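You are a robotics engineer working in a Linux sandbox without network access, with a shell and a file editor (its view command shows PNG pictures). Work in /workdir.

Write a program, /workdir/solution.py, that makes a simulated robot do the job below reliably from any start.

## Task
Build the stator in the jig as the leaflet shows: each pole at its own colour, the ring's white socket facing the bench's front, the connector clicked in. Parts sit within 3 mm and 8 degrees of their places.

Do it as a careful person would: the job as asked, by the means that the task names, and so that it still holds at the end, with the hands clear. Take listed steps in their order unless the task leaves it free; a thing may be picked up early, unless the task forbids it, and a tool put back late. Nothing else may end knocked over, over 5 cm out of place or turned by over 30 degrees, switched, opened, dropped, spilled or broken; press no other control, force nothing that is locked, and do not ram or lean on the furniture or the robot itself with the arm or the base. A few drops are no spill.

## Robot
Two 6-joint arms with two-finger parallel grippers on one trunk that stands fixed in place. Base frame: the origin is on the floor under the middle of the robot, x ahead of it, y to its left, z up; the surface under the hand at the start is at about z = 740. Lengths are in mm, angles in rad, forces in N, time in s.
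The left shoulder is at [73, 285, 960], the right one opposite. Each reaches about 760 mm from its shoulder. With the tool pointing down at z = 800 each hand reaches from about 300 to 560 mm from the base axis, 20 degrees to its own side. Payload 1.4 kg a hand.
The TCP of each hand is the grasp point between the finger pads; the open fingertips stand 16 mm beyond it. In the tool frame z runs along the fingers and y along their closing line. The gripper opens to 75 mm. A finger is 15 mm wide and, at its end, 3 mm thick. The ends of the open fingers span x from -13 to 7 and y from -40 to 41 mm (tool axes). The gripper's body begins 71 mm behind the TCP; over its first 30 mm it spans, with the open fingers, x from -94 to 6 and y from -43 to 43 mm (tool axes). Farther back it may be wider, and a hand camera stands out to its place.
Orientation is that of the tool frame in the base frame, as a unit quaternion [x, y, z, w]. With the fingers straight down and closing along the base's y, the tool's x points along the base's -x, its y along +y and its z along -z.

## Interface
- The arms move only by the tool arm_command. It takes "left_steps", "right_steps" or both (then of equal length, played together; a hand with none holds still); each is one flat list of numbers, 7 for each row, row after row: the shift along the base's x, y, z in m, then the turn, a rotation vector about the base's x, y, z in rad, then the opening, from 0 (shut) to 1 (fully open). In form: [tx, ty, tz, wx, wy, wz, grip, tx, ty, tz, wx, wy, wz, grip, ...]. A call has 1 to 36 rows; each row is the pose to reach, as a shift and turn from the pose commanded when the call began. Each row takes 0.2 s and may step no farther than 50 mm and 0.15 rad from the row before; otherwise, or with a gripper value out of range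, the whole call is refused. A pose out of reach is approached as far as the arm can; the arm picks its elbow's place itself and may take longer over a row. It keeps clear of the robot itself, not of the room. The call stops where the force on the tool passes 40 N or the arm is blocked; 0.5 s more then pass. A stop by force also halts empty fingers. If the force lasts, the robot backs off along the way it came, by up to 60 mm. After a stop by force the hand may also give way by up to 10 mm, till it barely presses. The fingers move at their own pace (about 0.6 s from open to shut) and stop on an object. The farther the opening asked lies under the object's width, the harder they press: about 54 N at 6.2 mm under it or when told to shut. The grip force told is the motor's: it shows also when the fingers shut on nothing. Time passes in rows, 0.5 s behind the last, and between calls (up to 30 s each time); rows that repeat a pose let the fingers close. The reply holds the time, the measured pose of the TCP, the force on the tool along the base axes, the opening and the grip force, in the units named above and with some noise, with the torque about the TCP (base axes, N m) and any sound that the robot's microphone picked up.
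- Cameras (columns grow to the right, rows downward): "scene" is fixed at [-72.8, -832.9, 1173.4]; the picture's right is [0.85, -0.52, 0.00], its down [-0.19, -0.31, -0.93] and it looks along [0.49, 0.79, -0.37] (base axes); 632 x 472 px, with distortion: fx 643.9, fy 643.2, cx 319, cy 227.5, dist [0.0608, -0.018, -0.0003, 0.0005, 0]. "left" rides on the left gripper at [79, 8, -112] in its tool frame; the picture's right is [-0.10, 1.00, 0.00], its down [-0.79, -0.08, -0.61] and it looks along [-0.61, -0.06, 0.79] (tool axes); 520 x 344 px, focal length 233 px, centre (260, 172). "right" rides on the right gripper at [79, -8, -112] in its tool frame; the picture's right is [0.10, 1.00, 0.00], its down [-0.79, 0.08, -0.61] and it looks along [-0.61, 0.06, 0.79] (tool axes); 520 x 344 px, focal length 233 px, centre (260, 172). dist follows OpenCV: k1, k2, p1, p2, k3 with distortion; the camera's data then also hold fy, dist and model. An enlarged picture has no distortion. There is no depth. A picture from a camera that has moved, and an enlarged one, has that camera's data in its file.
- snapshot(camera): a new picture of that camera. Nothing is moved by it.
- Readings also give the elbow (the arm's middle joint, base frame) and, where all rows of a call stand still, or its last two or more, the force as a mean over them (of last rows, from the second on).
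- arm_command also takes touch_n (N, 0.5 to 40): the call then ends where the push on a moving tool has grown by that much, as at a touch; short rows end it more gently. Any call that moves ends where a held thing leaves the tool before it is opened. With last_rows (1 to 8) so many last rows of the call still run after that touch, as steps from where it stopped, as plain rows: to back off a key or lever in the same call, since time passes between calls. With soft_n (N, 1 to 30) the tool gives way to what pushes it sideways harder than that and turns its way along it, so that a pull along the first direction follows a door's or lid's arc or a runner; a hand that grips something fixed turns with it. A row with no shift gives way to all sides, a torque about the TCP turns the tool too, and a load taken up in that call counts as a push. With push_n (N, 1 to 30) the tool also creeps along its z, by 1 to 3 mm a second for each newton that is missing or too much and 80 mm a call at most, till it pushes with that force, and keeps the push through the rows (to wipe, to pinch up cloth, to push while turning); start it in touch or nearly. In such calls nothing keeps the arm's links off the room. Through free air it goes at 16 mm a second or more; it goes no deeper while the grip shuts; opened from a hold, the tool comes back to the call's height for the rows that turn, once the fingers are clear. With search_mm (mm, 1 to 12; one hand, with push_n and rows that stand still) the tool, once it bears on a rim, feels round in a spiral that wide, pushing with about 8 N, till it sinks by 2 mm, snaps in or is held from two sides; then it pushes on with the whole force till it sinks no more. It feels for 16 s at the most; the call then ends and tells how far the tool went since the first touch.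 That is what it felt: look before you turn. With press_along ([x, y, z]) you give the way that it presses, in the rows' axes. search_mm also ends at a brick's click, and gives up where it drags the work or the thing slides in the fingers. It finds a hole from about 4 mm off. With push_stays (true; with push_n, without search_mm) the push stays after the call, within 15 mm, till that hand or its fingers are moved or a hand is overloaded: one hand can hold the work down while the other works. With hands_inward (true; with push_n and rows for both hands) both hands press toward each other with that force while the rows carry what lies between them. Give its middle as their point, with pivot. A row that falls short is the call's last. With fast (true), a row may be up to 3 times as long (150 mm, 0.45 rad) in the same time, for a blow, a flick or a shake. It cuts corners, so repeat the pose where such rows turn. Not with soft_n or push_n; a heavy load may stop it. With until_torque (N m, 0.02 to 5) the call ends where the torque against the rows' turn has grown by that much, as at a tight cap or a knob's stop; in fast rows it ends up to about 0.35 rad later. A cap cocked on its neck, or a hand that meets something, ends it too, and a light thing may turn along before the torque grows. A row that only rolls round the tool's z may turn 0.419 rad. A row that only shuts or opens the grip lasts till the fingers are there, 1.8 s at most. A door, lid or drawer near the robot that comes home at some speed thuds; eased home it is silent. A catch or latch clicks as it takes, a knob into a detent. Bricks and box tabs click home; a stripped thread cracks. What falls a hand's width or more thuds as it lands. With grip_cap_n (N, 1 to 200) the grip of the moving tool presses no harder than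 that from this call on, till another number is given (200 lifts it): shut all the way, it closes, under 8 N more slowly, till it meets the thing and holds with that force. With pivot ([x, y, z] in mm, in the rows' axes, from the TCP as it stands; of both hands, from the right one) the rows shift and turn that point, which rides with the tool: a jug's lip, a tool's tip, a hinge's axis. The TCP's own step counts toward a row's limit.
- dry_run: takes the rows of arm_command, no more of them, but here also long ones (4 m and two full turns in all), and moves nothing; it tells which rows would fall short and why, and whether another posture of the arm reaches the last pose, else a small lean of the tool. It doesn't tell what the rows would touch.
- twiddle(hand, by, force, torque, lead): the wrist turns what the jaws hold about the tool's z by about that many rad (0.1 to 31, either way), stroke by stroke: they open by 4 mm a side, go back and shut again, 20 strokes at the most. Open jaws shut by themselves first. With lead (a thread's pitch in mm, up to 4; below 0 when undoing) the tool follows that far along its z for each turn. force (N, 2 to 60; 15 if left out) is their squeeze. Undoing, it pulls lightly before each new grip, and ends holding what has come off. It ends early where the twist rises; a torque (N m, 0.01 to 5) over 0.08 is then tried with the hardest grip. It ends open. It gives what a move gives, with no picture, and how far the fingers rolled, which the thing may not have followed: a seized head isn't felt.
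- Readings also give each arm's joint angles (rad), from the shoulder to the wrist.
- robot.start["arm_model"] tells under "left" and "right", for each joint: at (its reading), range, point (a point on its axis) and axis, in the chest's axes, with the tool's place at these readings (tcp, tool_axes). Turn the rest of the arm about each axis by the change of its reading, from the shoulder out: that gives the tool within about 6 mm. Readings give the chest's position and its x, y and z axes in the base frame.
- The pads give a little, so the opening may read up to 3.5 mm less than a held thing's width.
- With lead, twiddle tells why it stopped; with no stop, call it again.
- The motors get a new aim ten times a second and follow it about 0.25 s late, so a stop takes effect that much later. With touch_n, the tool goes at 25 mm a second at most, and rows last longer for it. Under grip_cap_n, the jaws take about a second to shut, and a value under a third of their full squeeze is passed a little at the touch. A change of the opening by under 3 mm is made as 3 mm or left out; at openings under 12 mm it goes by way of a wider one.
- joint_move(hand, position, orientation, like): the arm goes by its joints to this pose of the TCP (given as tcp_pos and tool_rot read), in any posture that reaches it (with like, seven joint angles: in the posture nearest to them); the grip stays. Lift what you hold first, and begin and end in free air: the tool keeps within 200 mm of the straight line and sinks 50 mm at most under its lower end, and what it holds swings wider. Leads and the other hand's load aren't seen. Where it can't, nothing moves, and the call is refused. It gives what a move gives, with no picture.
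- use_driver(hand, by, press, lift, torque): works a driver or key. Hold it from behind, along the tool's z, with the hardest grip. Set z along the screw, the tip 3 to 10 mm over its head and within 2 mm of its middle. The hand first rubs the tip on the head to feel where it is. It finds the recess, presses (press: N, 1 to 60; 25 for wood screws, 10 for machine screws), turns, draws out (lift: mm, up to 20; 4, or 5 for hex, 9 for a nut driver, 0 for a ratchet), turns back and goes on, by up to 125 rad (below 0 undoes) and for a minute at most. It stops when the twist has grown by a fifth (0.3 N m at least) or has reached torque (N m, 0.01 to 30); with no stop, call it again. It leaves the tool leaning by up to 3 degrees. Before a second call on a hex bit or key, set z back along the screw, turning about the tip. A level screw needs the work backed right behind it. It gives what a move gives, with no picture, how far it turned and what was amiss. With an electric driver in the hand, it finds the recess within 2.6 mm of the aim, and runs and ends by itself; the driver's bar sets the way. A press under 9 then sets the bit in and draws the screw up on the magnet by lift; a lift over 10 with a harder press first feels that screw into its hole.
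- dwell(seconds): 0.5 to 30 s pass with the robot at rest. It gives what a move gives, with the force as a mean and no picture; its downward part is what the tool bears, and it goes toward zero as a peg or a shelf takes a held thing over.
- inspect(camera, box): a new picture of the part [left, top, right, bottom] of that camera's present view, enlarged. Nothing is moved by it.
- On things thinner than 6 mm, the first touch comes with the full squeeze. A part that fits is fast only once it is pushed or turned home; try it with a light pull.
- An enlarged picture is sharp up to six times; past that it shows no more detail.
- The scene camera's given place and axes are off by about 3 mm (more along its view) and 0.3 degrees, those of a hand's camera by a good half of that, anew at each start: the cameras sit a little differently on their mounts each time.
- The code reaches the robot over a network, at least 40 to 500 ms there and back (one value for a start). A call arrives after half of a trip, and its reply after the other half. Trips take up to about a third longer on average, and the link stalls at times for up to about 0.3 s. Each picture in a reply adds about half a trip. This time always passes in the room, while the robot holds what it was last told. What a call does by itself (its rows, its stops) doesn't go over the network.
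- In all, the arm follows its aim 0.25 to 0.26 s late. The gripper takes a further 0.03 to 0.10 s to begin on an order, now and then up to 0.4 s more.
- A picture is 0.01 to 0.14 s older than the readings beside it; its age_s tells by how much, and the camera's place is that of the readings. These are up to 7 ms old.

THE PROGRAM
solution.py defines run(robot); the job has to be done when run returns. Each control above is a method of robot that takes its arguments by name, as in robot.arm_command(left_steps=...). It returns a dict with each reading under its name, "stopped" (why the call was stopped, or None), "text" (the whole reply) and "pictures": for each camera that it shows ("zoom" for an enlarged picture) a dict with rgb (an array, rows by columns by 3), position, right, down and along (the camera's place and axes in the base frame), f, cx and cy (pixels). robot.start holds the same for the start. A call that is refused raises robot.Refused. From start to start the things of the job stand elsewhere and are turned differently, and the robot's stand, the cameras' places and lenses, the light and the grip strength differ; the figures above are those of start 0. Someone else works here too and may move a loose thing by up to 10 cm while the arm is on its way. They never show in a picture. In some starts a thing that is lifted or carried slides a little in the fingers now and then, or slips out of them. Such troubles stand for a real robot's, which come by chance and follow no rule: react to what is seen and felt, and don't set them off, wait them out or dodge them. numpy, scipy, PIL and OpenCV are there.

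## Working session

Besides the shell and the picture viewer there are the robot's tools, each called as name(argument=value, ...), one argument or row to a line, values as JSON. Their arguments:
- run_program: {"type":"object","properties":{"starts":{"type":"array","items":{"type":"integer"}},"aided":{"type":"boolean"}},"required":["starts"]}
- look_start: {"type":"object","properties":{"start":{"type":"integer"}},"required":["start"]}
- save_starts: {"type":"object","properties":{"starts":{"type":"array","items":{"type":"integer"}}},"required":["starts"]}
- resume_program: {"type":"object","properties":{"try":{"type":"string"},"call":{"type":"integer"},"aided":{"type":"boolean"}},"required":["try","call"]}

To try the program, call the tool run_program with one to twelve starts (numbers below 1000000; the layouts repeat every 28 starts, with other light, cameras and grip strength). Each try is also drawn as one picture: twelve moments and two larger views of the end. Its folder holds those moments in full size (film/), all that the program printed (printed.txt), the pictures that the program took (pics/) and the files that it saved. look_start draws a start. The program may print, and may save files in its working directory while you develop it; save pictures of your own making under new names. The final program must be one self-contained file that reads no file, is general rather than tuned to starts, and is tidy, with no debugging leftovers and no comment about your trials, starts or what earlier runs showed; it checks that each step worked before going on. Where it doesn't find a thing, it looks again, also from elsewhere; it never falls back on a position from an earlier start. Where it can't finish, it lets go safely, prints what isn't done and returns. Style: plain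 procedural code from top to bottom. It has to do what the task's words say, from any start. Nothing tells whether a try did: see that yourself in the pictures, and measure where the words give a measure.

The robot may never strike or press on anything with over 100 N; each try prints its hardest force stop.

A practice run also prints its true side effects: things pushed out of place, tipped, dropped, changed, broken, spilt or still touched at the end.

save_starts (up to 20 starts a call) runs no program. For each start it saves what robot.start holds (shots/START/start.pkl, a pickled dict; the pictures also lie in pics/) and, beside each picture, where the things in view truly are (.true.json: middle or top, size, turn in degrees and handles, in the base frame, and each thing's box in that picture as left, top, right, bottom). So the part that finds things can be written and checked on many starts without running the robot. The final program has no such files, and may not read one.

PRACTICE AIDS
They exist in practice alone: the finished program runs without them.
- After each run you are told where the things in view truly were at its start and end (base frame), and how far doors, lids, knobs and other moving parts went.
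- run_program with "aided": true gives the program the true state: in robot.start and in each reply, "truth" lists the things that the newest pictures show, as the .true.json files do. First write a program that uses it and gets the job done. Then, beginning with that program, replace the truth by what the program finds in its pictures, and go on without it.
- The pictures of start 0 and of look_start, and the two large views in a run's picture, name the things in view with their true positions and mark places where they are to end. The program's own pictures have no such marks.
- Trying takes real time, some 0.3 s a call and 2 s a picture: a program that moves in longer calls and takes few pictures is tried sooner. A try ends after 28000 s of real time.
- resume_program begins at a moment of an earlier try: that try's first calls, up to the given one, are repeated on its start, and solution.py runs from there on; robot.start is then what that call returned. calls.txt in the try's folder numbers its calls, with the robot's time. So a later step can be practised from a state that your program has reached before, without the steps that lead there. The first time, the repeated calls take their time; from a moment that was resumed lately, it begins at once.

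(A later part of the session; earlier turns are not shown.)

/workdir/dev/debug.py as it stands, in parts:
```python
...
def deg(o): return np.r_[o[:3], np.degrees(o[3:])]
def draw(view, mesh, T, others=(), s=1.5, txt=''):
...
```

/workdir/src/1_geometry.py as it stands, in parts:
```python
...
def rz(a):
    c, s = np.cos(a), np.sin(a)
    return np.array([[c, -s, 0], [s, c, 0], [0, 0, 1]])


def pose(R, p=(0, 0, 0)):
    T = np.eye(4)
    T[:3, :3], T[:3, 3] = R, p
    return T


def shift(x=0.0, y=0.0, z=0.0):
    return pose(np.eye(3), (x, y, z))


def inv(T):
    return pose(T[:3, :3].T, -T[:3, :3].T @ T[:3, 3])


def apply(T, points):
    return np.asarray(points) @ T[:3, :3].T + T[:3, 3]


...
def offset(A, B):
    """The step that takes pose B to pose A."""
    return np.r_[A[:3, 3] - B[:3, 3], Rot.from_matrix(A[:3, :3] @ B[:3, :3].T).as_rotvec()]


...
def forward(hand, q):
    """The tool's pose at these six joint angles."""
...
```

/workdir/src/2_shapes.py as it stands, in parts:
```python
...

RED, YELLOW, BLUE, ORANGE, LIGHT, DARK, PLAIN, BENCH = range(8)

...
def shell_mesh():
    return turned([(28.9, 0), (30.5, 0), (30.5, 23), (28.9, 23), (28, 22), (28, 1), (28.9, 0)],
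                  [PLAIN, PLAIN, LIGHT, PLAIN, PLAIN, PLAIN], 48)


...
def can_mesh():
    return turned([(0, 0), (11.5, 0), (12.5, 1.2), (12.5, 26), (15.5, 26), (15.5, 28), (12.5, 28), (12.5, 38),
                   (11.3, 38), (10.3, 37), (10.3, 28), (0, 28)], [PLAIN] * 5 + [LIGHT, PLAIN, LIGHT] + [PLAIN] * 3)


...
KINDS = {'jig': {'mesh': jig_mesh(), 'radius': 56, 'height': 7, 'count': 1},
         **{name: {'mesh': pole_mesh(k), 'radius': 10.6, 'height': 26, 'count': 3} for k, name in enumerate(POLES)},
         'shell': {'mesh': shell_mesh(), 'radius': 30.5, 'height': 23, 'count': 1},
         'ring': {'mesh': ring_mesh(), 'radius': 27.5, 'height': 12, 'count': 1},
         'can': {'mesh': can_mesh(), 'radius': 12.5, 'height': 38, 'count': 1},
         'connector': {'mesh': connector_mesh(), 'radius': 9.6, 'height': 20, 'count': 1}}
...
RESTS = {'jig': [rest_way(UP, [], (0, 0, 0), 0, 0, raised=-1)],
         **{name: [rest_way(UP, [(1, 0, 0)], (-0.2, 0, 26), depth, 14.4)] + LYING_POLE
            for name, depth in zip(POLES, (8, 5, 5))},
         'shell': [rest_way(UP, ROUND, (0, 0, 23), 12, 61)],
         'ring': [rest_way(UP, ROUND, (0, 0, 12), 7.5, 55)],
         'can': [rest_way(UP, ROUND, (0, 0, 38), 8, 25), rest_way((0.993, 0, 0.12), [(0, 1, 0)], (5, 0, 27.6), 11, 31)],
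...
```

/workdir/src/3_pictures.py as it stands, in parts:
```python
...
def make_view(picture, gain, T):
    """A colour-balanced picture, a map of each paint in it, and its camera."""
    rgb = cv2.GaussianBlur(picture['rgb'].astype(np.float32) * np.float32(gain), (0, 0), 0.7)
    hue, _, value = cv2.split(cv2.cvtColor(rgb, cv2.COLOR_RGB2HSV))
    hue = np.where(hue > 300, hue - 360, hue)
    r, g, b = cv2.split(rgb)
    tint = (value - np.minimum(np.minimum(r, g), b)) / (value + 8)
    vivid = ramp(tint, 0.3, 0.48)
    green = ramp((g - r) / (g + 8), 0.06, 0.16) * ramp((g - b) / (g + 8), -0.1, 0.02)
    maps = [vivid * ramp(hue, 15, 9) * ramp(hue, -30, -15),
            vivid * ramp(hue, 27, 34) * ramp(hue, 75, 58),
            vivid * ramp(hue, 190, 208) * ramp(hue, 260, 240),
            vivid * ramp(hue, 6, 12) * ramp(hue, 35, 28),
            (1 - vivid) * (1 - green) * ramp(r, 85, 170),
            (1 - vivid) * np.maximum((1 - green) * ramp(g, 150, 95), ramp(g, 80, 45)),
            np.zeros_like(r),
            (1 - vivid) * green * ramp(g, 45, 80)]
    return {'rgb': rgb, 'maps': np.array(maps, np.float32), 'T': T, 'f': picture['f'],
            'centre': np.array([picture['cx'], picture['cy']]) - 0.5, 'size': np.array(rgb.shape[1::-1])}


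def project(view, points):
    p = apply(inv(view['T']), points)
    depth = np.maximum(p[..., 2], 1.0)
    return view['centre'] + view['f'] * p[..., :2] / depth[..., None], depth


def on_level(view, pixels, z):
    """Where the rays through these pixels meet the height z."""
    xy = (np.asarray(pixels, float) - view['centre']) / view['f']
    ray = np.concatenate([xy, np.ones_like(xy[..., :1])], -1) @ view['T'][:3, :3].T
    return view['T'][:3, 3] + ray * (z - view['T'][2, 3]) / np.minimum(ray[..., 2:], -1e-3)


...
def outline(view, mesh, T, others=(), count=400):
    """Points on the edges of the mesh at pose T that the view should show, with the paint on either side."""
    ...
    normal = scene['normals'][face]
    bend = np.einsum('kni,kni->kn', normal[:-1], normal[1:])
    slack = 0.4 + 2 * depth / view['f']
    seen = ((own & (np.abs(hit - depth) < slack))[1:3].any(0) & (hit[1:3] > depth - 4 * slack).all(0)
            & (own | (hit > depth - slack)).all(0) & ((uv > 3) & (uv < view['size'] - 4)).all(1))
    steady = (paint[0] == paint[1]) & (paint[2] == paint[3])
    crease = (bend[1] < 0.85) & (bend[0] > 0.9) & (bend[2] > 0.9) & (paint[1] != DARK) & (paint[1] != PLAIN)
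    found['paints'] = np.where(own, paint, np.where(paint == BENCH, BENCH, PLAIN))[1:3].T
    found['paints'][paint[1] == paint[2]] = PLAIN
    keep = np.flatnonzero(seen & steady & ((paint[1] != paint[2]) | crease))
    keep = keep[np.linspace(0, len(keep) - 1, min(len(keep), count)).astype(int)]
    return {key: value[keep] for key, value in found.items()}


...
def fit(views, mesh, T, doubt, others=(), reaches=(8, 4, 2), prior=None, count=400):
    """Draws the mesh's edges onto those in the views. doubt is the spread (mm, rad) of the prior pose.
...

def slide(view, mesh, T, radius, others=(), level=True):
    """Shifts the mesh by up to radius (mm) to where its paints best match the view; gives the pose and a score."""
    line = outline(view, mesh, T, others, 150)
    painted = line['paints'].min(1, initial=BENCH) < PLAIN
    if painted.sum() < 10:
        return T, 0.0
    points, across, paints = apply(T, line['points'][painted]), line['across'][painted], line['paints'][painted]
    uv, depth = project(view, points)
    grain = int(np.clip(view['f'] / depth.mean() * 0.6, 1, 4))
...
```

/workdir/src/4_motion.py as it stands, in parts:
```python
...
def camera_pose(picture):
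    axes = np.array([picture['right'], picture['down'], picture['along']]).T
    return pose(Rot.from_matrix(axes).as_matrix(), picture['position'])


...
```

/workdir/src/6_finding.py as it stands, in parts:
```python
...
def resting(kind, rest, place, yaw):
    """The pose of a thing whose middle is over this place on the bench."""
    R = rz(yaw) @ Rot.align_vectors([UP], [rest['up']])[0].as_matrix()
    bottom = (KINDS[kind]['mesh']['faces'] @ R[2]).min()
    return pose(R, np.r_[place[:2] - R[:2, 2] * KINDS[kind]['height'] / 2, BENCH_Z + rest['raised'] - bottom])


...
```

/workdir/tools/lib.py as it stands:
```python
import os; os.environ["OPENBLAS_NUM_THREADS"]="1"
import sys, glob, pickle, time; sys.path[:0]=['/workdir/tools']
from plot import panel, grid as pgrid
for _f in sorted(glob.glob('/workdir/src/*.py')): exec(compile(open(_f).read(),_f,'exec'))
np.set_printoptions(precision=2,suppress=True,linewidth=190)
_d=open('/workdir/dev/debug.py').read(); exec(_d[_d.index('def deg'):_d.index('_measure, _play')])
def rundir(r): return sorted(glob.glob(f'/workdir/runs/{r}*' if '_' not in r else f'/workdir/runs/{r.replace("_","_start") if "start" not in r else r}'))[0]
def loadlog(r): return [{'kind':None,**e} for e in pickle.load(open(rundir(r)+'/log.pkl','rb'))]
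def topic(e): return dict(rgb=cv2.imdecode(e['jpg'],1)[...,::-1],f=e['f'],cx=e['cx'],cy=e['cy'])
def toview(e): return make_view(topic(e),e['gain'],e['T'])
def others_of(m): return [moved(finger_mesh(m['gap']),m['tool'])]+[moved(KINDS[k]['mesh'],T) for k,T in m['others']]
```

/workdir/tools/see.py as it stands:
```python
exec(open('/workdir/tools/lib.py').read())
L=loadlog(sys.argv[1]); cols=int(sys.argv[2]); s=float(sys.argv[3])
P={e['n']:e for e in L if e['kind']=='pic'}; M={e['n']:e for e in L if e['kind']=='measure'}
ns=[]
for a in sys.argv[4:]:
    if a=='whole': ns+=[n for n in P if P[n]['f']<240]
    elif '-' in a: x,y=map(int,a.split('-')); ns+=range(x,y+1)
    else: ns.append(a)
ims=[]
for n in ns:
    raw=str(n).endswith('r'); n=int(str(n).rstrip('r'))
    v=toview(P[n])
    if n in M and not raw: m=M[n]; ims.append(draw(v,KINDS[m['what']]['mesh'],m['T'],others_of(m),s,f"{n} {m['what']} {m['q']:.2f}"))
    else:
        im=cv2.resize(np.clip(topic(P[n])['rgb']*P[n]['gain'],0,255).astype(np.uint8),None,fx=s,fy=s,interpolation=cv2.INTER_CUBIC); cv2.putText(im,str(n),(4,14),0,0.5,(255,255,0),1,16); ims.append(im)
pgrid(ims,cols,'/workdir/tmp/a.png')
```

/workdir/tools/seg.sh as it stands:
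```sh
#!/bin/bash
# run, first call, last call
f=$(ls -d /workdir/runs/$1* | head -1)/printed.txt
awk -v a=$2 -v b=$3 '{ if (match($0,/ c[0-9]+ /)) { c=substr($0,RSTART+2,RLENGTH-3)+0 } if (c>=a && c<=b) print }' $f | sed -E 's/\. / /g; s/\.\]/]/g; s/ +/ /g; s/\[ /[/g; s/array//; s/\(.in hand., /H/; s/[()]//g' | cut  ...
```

```bash
cd /workdir && cat > tmp/t2.py <<'E'
exec(open('tools/lib.py').read())
import json
L=loadlog('012'); P={e['n']:e for e in L if e['kind']=='pic'}
files=sorted(glob.glob('runs/012_start0/pics/*.json'))[5:]; print(len(files),len(P))
M={e['n']:e for e in L if e['kind']=='measure' and 'joints' in e}
for n in (43,192,315,117,122,126,128,130,160,162,168,256,403,455,459):
    m=M[n]
    c=json.load(open(files[n-1])); T=inv(forward(m['hand'],m['joints']))@camera_pose(c)
    print(n,c['f']-P[n]['f'],m['joints'],T[:3,3],np.degrees(Rot.from_matrix(T[:3,:3]).as_rotvec()))
E
python3 tmp/t2.py
```

```text
485 485
43 0.0 [ 0.51  0.65  1.59  0.89 -0.03 -1.04] [  79.89   -6.31 -112.08] [-30.65 -27.7   80.92]
192 0.0 [0.42 0.95 1.16 1.09 0.01 0.27] [  79.81   -6.38 -111.98] [-30.76 -27.67  81.03]
315 0.0 [ 0.55  1.03  0.96  1.38  0.11 -0.29] [  80.19   -6.72 -112.04] [-30.71 -27.75  81.02]
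117 0.0 [-0.45  0.99  1.01  1.12 -0.33 -1.77] [  79.67    7.56 -110.65] [-28.52 -31.4   91.66]
122 0.0 [-0.84  1.16  0.62  0.95 -0.1  -0.29] [  79.11    7.79 -111.01] [-28.59 -31.39  91.65]
126 0.0 [-0.84  1.25  0.52  0.95 -0.11 -0.3 ] [  79.47    7.72 -111.27] [-28.55 -31.3   91.72]
128 0.0 [-0.84  1.25  0.49  0.95 -0.11 -0.29] [  79.9     7.66 -111.08] [-28.52 -31.18  91.8 ]
130 0.0 [-0.83  1.3   0.38  1.   -0.11 -0.28] [  78.71    7.61 -112.5 ] [-28.62 -31.4   91.63]
160 0.0 [-0.84  1.32  0.3   1.06 -0.09 -0.29] [  79.74    7.76 -110.79] [-28.52 -31.2   91.66]
162 0.0 [-0.83  1.32  0.34  1.06 -0.09 -0.28] [  79.46    7.41 -111.01] [-28.57 -31.37  91.63]
168 0.0 [-0.84  1.39  0.27  1.05 -0.09 -0.29] [  80.2     7.64 -110.78] [-28.5  -31.12  91.74]
256 0.0 [-0.92  0.99  1.    0.54 -0.   -0.03] [  79.59    8.23 -110.85] [-28.52 -31.19  91.75]
403 0.0 [-0.98  1.32  0.31  1.05 -0.39 -0.72] [  79.98    7.51 -111.41] [-28.46 -31.27  91.86]
455 0.0 [-0.97  1.38  0.29  1.   -0.4  -0.71] [  79.8     8.1  -110.62] [-28.56 -31.16  91.75]
459 0.0 [-0.96  1.37  0.37  0.95 -0.4  -0.69] [  79.56    7.51 -111.04] [-28.57 -31.33  91.81]
```

```bash
cd /workdir && cat > tmp/t2.py <<'E'
exec(open('tools/lib.py').read())
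from scipy.optimize import least_squares
TRUE={'red pole':[(336,-44),(424,-6),(511,107)],'yellow pole':[(537,-32),(495,-32),(307,7)],'blue pole':[(392,-54),(267,-2),(355,59)],'shell':[(268,-348)]}
for h in ('left','right'):
    D=[];Pp=[]
    for r in ('012','019','011'):
        L=loadlog(r); last=None
        for m in L:
            if m['kind']=='measure' and m['hand']==h and m['q']>0.75 and 'joints' in m:
                rel=inv(m['tool'])@m['T']
                if m['what']=='jig':
                    if last is None or np.abs(m['joints']-last).max()>0.04: D.append((m['joints'],rel)); last=m['joints']
                elif m['what'] in TRUE and not m.get('held') and m['T'][2,3]<750 and m.get('search')==18:
                    t=min(TRUE[m['what']],key=lambda t:np.linalg.norm(m['T'][:2,3]-t))
                    if np.linalg.norm(m['T'][:2,3]-t)<14: Pp.append((m['joints'],rel,np.r_[t,740]))
    def res(x,show=False):
        J=pose(rz(x[6]),(444.5+x[7]*100,-140+x[8]*100,754)); out=[]
        F=lambda q:shift(*x[9:12]*100)@forward(h,q+x[:6])@pose(Rot.from_rotvec(x[12:15]).as_matrix())
        for q,rel in D:
            o=np.kron(np.eye(2),rz(-q[0]))@offset(F(q)@rel,J); out+=list(o/[1,2,1,.005,.005,.005])
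            if show: print(q,deg(o))
        for q,rel,t in Pp:
            o=rz(-q[0])@((F(q)@rel)[:3,3]-t); out+=list(o/[1,2,1])
            if show: print(q,o)
        return np.r_[out,x[7:9]/0.01,x[9:12]/0.01,x[12:15]/0.004]
    r=least_squares(res,np.zeros(15),loss='soft_l1'); print(h,r.x*1e3,np.std(r.fun)); 
    if h=='left': res(r.x,True)
E
python3 tmp/t2.py
```

```text
left [ 13.23  52.83 -68.11  91.56 -11.22   0.38   4.41   2.19   5.54   5.47   4.32  -2.1    3.42   7.31   0.12] 1.546759587512882
[-0.84  1.16  0.62  0.95 -0.1  -0.29] [-3.28 -1.05 -1.23 -0.13  0.21 -0.12]
[-0.84  1.25  0.52  0.95 -0.11 -0.3 ] [-1.2   1.43 -1.18  0.05  0.05 -0.07]
[-0.83  1.3   0.38  1.   -0.11 -0.28] [ 0.99  4.68 -1.41  0.25 -0.11 -0.15]
[-0.84  1.32  0.3   1.06 -0.09 -0.29] [ 0.54  3.07 -0.84  0.18  0.09 -0.11]
[-0.83  1.32  0.34  1.06 -0.09 -0.28] [ 1.71  5.16  0.9   0.27 -0.18 -0.12]
[-0.83  1.32  0.38  1.01 -0.09 -0.3 ] [ 1.54  4.48  0.55  0.25 -0.26 -0.08]
[-0.84  1.35  0.33  1.02 -0.09 -0.3 ] [ 1.93  3.31  0.46  0.26 -0.26 -0.17]
[-0.84  1.39  0.27  1.05 -0.09 -0.29] [ 0.24 -1.29 -0.38 -0.16  0.08  0.1 ]
[-0.92  0.99  1.    0.54 -0.   -0.03] [-1.06 -4.09  0.05 -0.23 -0.06  0.09]
[-0.92  0.97  1.11  0.43 -0.01 -0.03] [-0.79 -3.14 -0.61 -0.19 -0.05  0.25]
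[-0.92  0.99  1.04  0.46 -0.02 -0.02] [-0.79 -5.78 -0.25 -0.23 -0.1   0.01]
[-0.92  0.99  1.09  0.43 -0.   -0.02] [-0.02 -3.66  0.13 -0.22 -0.14  0.2 ]
[-0.98  1.32  0.31  1.05 -0.39 -0.72] [ 0.29  2.45  1.26  0.03 -0.03  0.15]
[-0.96  1.34  0.32  0.99 -0.4  -0.71] [ 1.04  1.28  1.87  0.04 -0.03 -0.03]
[-0.97  1.38  0.29  1.   -0.4  -0.71] [-0.57 -1.74  0.85 -0.15  0.18  0.12]
[-0.96  1.37  0.37  0.95 -0.4  -0.69] [0.03 1.26 1.1  0.03 0.06 0.06]
[-0.8   0.9   0.72  1.26 -0.11 -0.41] [-6.01 -3.09 -0.09 -0.31  0.42 -0.09]
[-0.45  0.99  1.01  1.12 -0.33 -1.77] [-9.58 -0.54 -3.52]
[-0.57  1.12  0.78  0.71  0.3   0.57] [-2.64  0.98 -2.  ]
[-0.64  0.33  2.21  0.04  0.21  0.37] [ 2.79 -5.06  1.  ]
[-0.67  0.31  2.23  0.02  0.2   0.35] [ 2.81 -5.31  1.17]
right [ -4.88   9.52  -7.08  25.35   3.33 -20.56  -2.54   9.27 -15.22  56.48  12.3    0.26   3.44   1.21  -0.57] 0.7949412924364864
```

```bash
cd /workdir && tools/seg.sh 012 726 800 130 | grep -v jig | head -40; python3 tools/see.py 012 3 1.15 465 467 468 470 470r 478 483r 484 485
```

```text
SEATED c726 blue pole True released at [-0.19 -0.03 4.98 1.88 0.42 0.12] now [0.06 -0.07 0.01 0.08 -0.04 1.64]
PLAN c726 shell [268.32 -343.27 752.52] up [-0.01 -0.01 1 ] right seat [446.7 -132.85 761 ] effort 0.19 z [0 0 -1] [0 0 -1] q [0.4
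 move c728 t=609.0 left rows 33 to [207.83 435.79 1002.13] err [5 -25 11 2 4 7] [-3.37 -2.07 1.98] gap 21.3
 move c729 t=612.1 right rows 11 to [263.65 -343.53 797.39] err [-8 28 1 -9 -1 -0] [-2.74 -0.8 -5.61] gap 75.0
 #461 shell q=0.78 [-1.15 1.86 -0.69 0.64 0.31 -0.02] 
 move c731 t=614.0 right rows 4 to [262.69 -340.36 780.32] err [-1 18 -1 1 -3 -4] [-2.86 0.72 -3.04] gap 75.0
 #462 shell q=0.65 [-0.56 0.88 -0.01 0.09 0.09 -0.12] 
 move c733 t=615.9 right rows 4 to [263.99 -340.81 765.56] err [-3 19 -11 10 1 -2] [-1.05 -0.57 -1.79] gap 75.0
 #463 shell q=0.61 [0.8 -0.56 -0.17 -0.1 -0.07 -0.07] 
 tap c735 miss [-1.78 0.54 -1.68 0.02 -1.06 0.05] want [0 -9 0 0 -3 0] got [-2 -23 -5 0 -7 -1] gap 75.0
 #464 shell q=0.62 [-0.37 -0.14 -0.16 0.05 -0.01 -0.32] 
 tap c737 miss [5.19 -0.64 3.41 0.4 0.53 0.31] want [0 11 10 -5 4 5] got [0 18 1 -2 2 3] gap 75.0
 #465 shell q=0.62 [0.14 -0.14 0.17 -0.02 0.04 -0.31] 
 move c740 t=623.1 right rows 4 to [274.44 -343.18 782.71] err [-1 -10 -13 3 -1 -0] [6.41 -1.69 3.55] gap 60.2
 #466 shell q=0.61 [-0.44 0.43 -0.04 0.08 0.07 -0.12] H[0.85, -0.06, 27.06]
 move c742 t=629.8 right rows 28 to [449.34 -130.22 820.08] err [2 2 -9 -1 3 5] [2.36 1.71 1.03] gap 60.2
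 #468 shell q=0.70 [0 -0.04 0.03 0.01 0.04 -0.3 ] H[0.88, -0.07, 27.02]
 tap c745 miss [-3.82 4.82 -0.06 1.15 -0.12 0.34] want [-9 0 0 16 -9 38] got [-7 0 0 20 -9 38] gap 60.2
 #470 shell q=0.72 [-0.02 -0.05 0.04 -0.05 0 0.12] H[0.93, -0.07, 26.98]
 move c748 t=633.7 right rows 4 to [448.95 -131.43 808.96] err [-1 11 -18 9 2 1] [1.98 0.44 -0.52] gap 60.2
 #472 shell q=0.68 [0.01 -0.01 0.01 -0.02 0 0.23] H[0.94, -0.08, 26.97]
 tap c751 miss [0 1.58 0.48 -0.07 -0.18 -0.04] want [0 0 0 0 3 41] got [0 0 0 0 1 41] gap 60.2
 #474 shell q=0.70 [-0.01 0.02 -0.02 0.01 -0 0.07] H[0.93, -0.07, 26.99]
 tap c754 miss [-0.42 -0.05 -5 -0.04 -0.19 2.09] want [0 12 0 -6 0 -12] got [2 9 2 -9 -1 -14] gap 60.2
 #476 shell q=0.65 [0.01 -0.01 0 -0.02 0 0.1 ] H[0.94, -0.08, 26.98]
 tap c757 miss [-0.46 1.09 -5 -0.13 -0.22 1.14] want [0 12 0 -4 0 4] got [0 1 0 -3 0 3] gap 60.2
 #478 shell q=0.63 [-0.01 0.03 -0.02 0.03 -0.01 0.1 ] H[0.91, -0.06, 27 ]
 tap c760 miss [-0.82 1.38 -5 0.01 -0.15 1.28] want [0 12 0 0 -3 -18] got [-2 13 0 1 -6 -21] gap 60.2
 #480 shell q=0.53 [0.01 -0.03 0.05 -0 -0.02 0.25] H[0.93, -0.08, 26.95]
 tap c763 miss [-0.54 -0.36 -5 -0.78 -0.21 -0.16] want [0 12 0 -6 0 -19] got [-1 8 0 -5 0 -24] gap 60.2
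 #482 shell q=0.58 [-0.02 0.03 -0.04 0.05 0.04 0.15] H[0.91, -0.06, 27 ]
 tap c766 miss [-0.03 0.15 -5 -1.06 -0.25 -1.71] want [0 12 0 -8 0 2] got [0 16 -2 -7 0 0] gap 60.2
 #484 shell q=0.44 [-0.14 -1.12 -0.34 -1.78 0.76 0.23] H[2.02, -0.21, 27.35]
 #485 shell q=0.44 [-0.31 -1.31 -0.08 -2.02 1.02 1.6 ] H[2.25, -0.09, 27.1 ]
Traceback most recent call last:
 File "solution.py", line 1327, in run
 try: _runCounterrobot
 ~~~~^^^^^^^^^^^^^^^^
 File "solution.py", line 1247, in run
 buildcell
```

View /workdir/tmp/a.png

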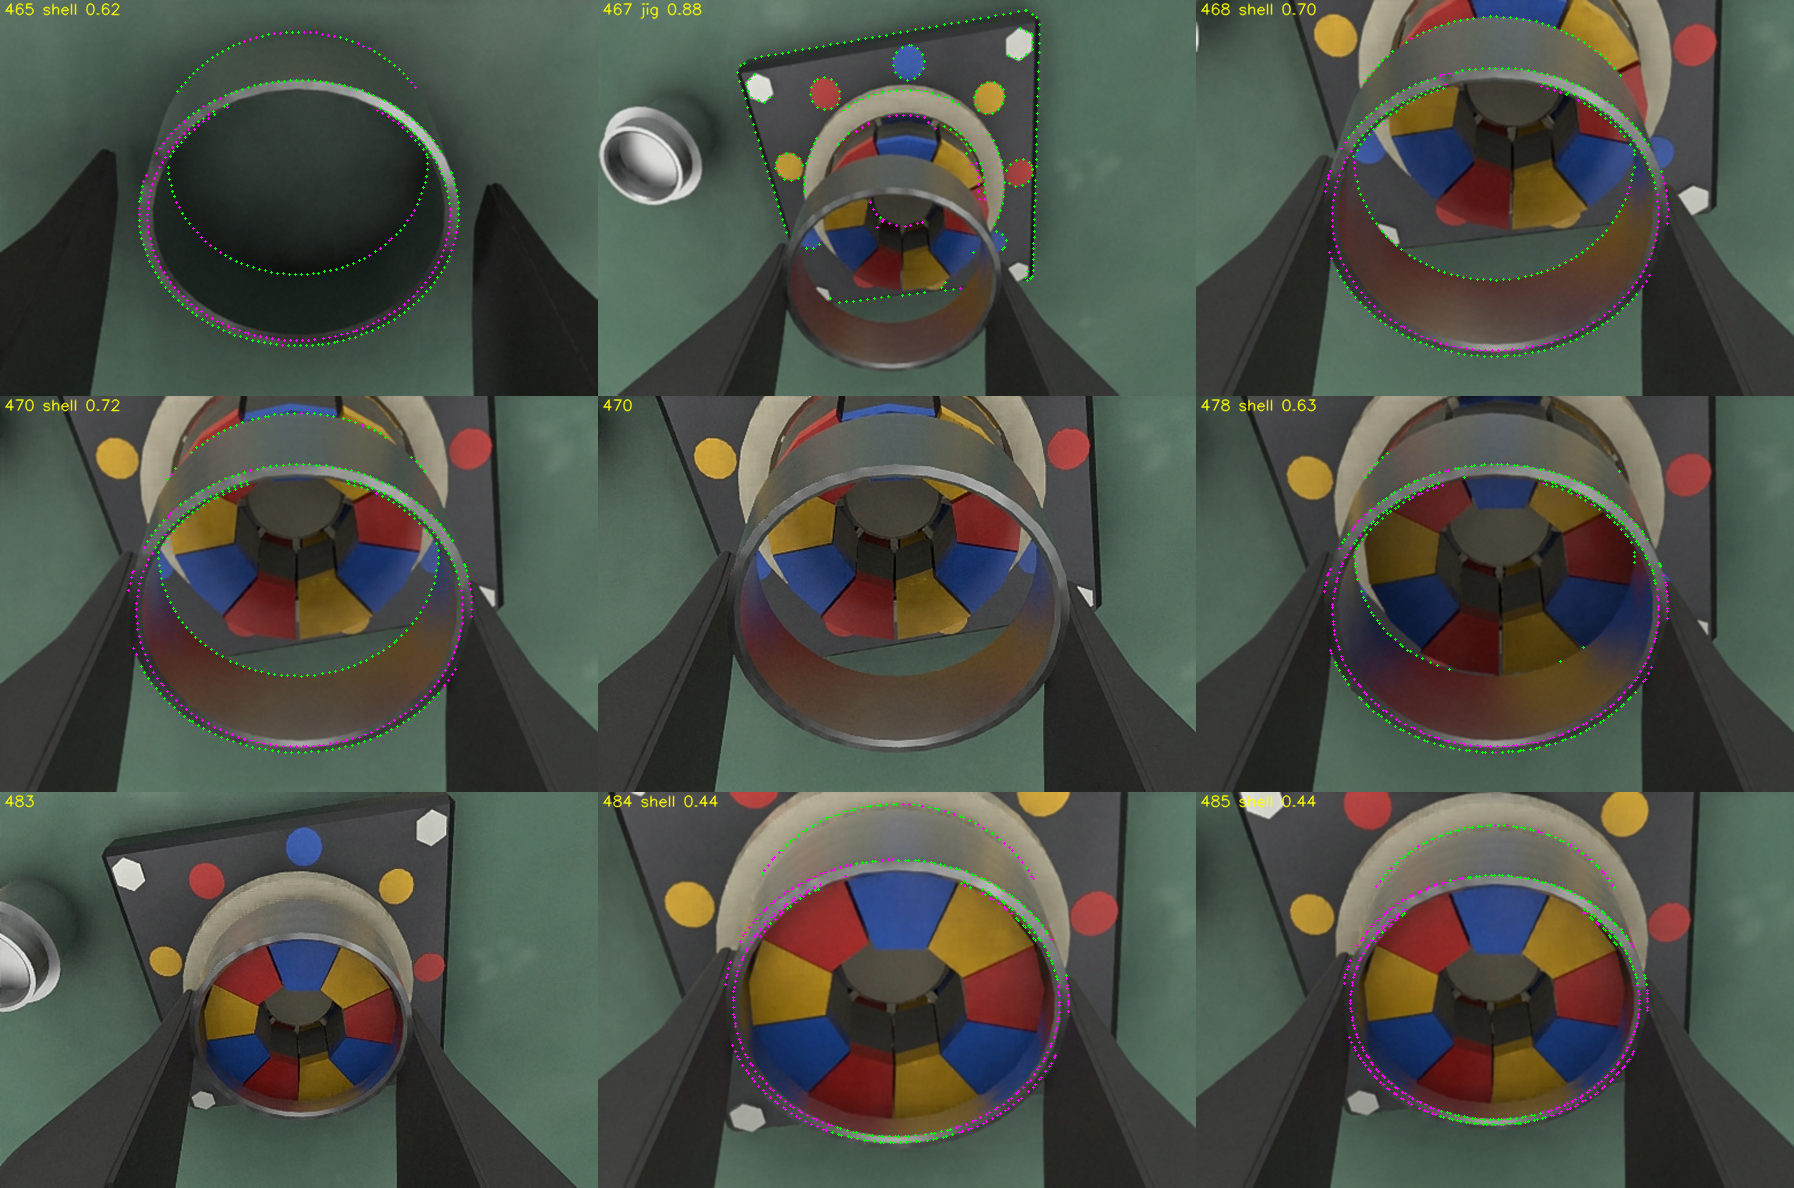

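```bash
cd /workdir && cp -r src tmp/src_v1 && python3 - <<'E'
def sub(p,*pairs):
    s=open(p).read()
    for a,b in pairs:
        assert s.count(a)==1,(p,a,s.count(a)); s=s.replace(a,b)
    open(p,'w').write(s)
def cut(p,a,b,new):
    s=open(p).read(); i=s.index(a); j=s.index(b,i) if b else len(s); open(p,'w').write(s[:i]+new+s[j:])
open('tools/ed.py','w').write('''def sub(p,*pairs):
    s=open(p).read()
    for a,b in pairs:
        assert s.count(a)==1,(p,a,s.count(a)); s=s.replace(a,b)
    open(p,'w').write(s)
def cut(p,a,b,new):
    s=open(p).read(); i=s.index(a); j=s.index(b,i) if b else len(s); open(p,'w').write(s[:i]+new+s[j:])
''')
sub('src/2_shapes.py',("PLAIN, BENCH = range(8)","PLAIN, METAL, BENCH = range(9)"),
 (""",
                  [PLAIN, PLAIN, LIGHT, PLAIN, PLAIN, PLAIN], 48)""",", [METAL] * 6, 48)"),
 ("[PLAIN] * 5 + [LIGHT, PLAIN, LIGHT] + [PLAIN] * 3)","[METAL] * 11)"))
sub('src/3_pictures.py',("            np.zeros_like(r),\n","            np.zeros_like(r),\n            np.zeros_like(r),\n"),
 ("    found['paints'][paint[1] == paint[2]] = PLAIN\n","    found['paints'][(paint[1] == paint[2]) & (paint[1] != METAL)] = PLAIN\n"))
cut('src/3_pictures.py','def slide(',None,'''def coarse_maps(view, grain, pad):
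    """The paint maps, and maps of the edges that run each of four ways, shrunk by the grain and padded."""
    if (grain, pad) not in view:
        dy, dx = np.gradient(view['rgb'], axis=(0, 1))
        slopes = np.array([np.linalg.norm(dx * np.cos(a) + dy * np.sin(a), axis=2) for a in np.arange(4) * np.pi / 4])
        slopes = np.maximum(slopes - slopes[[2, 3, 0, 1]] - 1, 0)
        edges = [cv2.dilate(np.float32(slope / (slope + 4)), np.ones((3, 3))) for slope in slopes]
        small = [cv2.resize(m, None, fx=1 / grain, fy=1 / grain, interpolation=cv2.INTER_AREA)
                 for m in (*view['maps'][:BENCH], 0.4 * view['maps'][BENCH], *edges)]
        view[grain, pad] = np.split(np.pad(small, ((0, 0), (pad, pad), (pad, pad)), 'edge'), [BENCH + 1])
    return view[grain, pad]


def slide(view, mesh, T, radius, others=(), level=True):
    """Shifts the mesh by up to radius (mm) to where its outline best matches the view; gives the pose and a score."""
    line = outline(view, mesh, T, others, 150)
    usable = (line['paints'] < PLAIN).any(1) | (line['paints'] == METAL).any(1)
    if usable.sum() < 10:
        return T, 0.0
    points, across, paints = apply(T, line['points'][usable]), line['across'][usable], line['paints'][usable]
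    uv, depth = project(view, points)
    grain = int(np.clip(view['f'] / depth.mean() * 0.6, 1, 4))
    r = int(radius * view['f'] / depth.mean() / grain) + 1
    maps, edges = coarse_maps(view, grain, r + 4)
    score = np.zeros((2 * r + 1, 2 * r + 1), np.float32)
    for at, way, (a, b) in zip((uv + 0.5) / grain + 3.5, across, paints):
        for sign in (0,) if METAL in (a, b) else (1, -1):
            x, y = np.rint(at - sign * 1.3 * way).astype(int)
            window = np.s_[y:y + 2 * r + 1, x:x + 2 * r + 1]
            if sign:
                score += sign * (maps[a][window] - maps[b][window])
            else:
                score += edges[round(np.arctan2(way[1], way[0]) * 4 / np.pi) % 4][window]
    y, x = np.unravel_index(np.argmax(score), score.shape)
    centre = points.mean(0)
    at, depth = project(view, centre)
    way = np.array([x - r, y - r]) * grain
    if level:
        step = on_level(view, at + way, centre[2]) - centre
    else:
        step = view['T'][:3, :2] @ way * depth / view['f']
    return pose(T[:3, :3], T[:3, 3] + step), float(score[y, x] / len(uv))
''')
E
cat > tmp/t2.py <<'E'
exec(open('tools/lib.py').read())
L=loadlog('012'); P={e['n']:e for e in L if e['kind']=='pic'}; ims=[]
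for m in L:
    if m['kind']=='measure' and m['what'] in('shell','can'):
        v=toview(P[m['n']]); mesh=KINDS[m['what']]['mesh']; m['others']=[o for o in m['others'] if o[0]!=m['what']]; o=others_of(m)
        if 'T0' in m:
            T,s=slide(v,mesh,m['T0'],m['search'],o,m['level']); T,q=fit([v],mesh,T,m['doubt'],o,(8,4,2) if m['search']>5 else (4,2),m['T0'])
        else:
            T,s=slide(v,mesh,resting(m['what'],RESTS[m['what']][0],m['place'],0),14,o); T,q=fit([v],mesh,T,[10,10,3,.03,.03,.3],o,(6,5,3,2))
        print(m['n'],m['what'],round(s,2),round(q,2),round(m['q'],2),(inv(m['tool'])@T)[:3,3] if m.get('held') else T[:3,3])
        if 'T0' not in m or m['n'] in (461,465,484): ims.append(draw(v,mesh,T,o,1,f"{m['n']} {q:.2f}"))
pgrid(ims,3,'tmp/a.png')
E
python3 tmp/t2.py
```

```text
16 can 0.81 0.85 0.87 [ 525.72 -163.62  739.83]
32 shell 0.79 0.76 0.8 [ 268.22 -343.37  740.99]
461 shell 0.77 0.79 0.78 [ 267.07 -341.5   740.33]
462 shell 0.7 0.84 0.65 [ 266.46 -340.59  740.4 ]
463 shell 0.68 0.8 0.61 [ 267.27 -341.17  740.22]
464 shell 0.67 0.8 0.62 [ 266.91 -341.31  740.05]
465 shell 0.67 0.81 0.62 [ 267.05 -341.46  740.22]
466 shell 0.69 0.83 0.61 [ 0.95 -0.08 26.88]
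468 shell 0.74 0.92 0.7 [ 0.96 -0.08 26.87]
470 shell 0.76 0.94 0.72 [ 1.01 -0.07 26.82]
472 shell 0.76 0.93 0.68 [ 0.97 -0.08 26.87]
474 shell 0.76 0.94 0.7 [ 0.97 -0.07 26.87]
476 shell 0.75 0.92 0.65 [ 0.97 -0.07 26.85]
478 shell 0.76 0.92 0.63 [ 0.97 -0.06 26.85]
480 shell 0.73 0.92 0.53 [ 0.97 -0.06 26.85]
482 shell 0.74 0.92 0.58 [ 0.93 -0.05 26.89]
484 shell 0.71 0.85 0.44 [ 0.87 -0.06 26.93]
485 shell 0.68 0.8 0.44 [ 0.89 -0.05 26.91]
```

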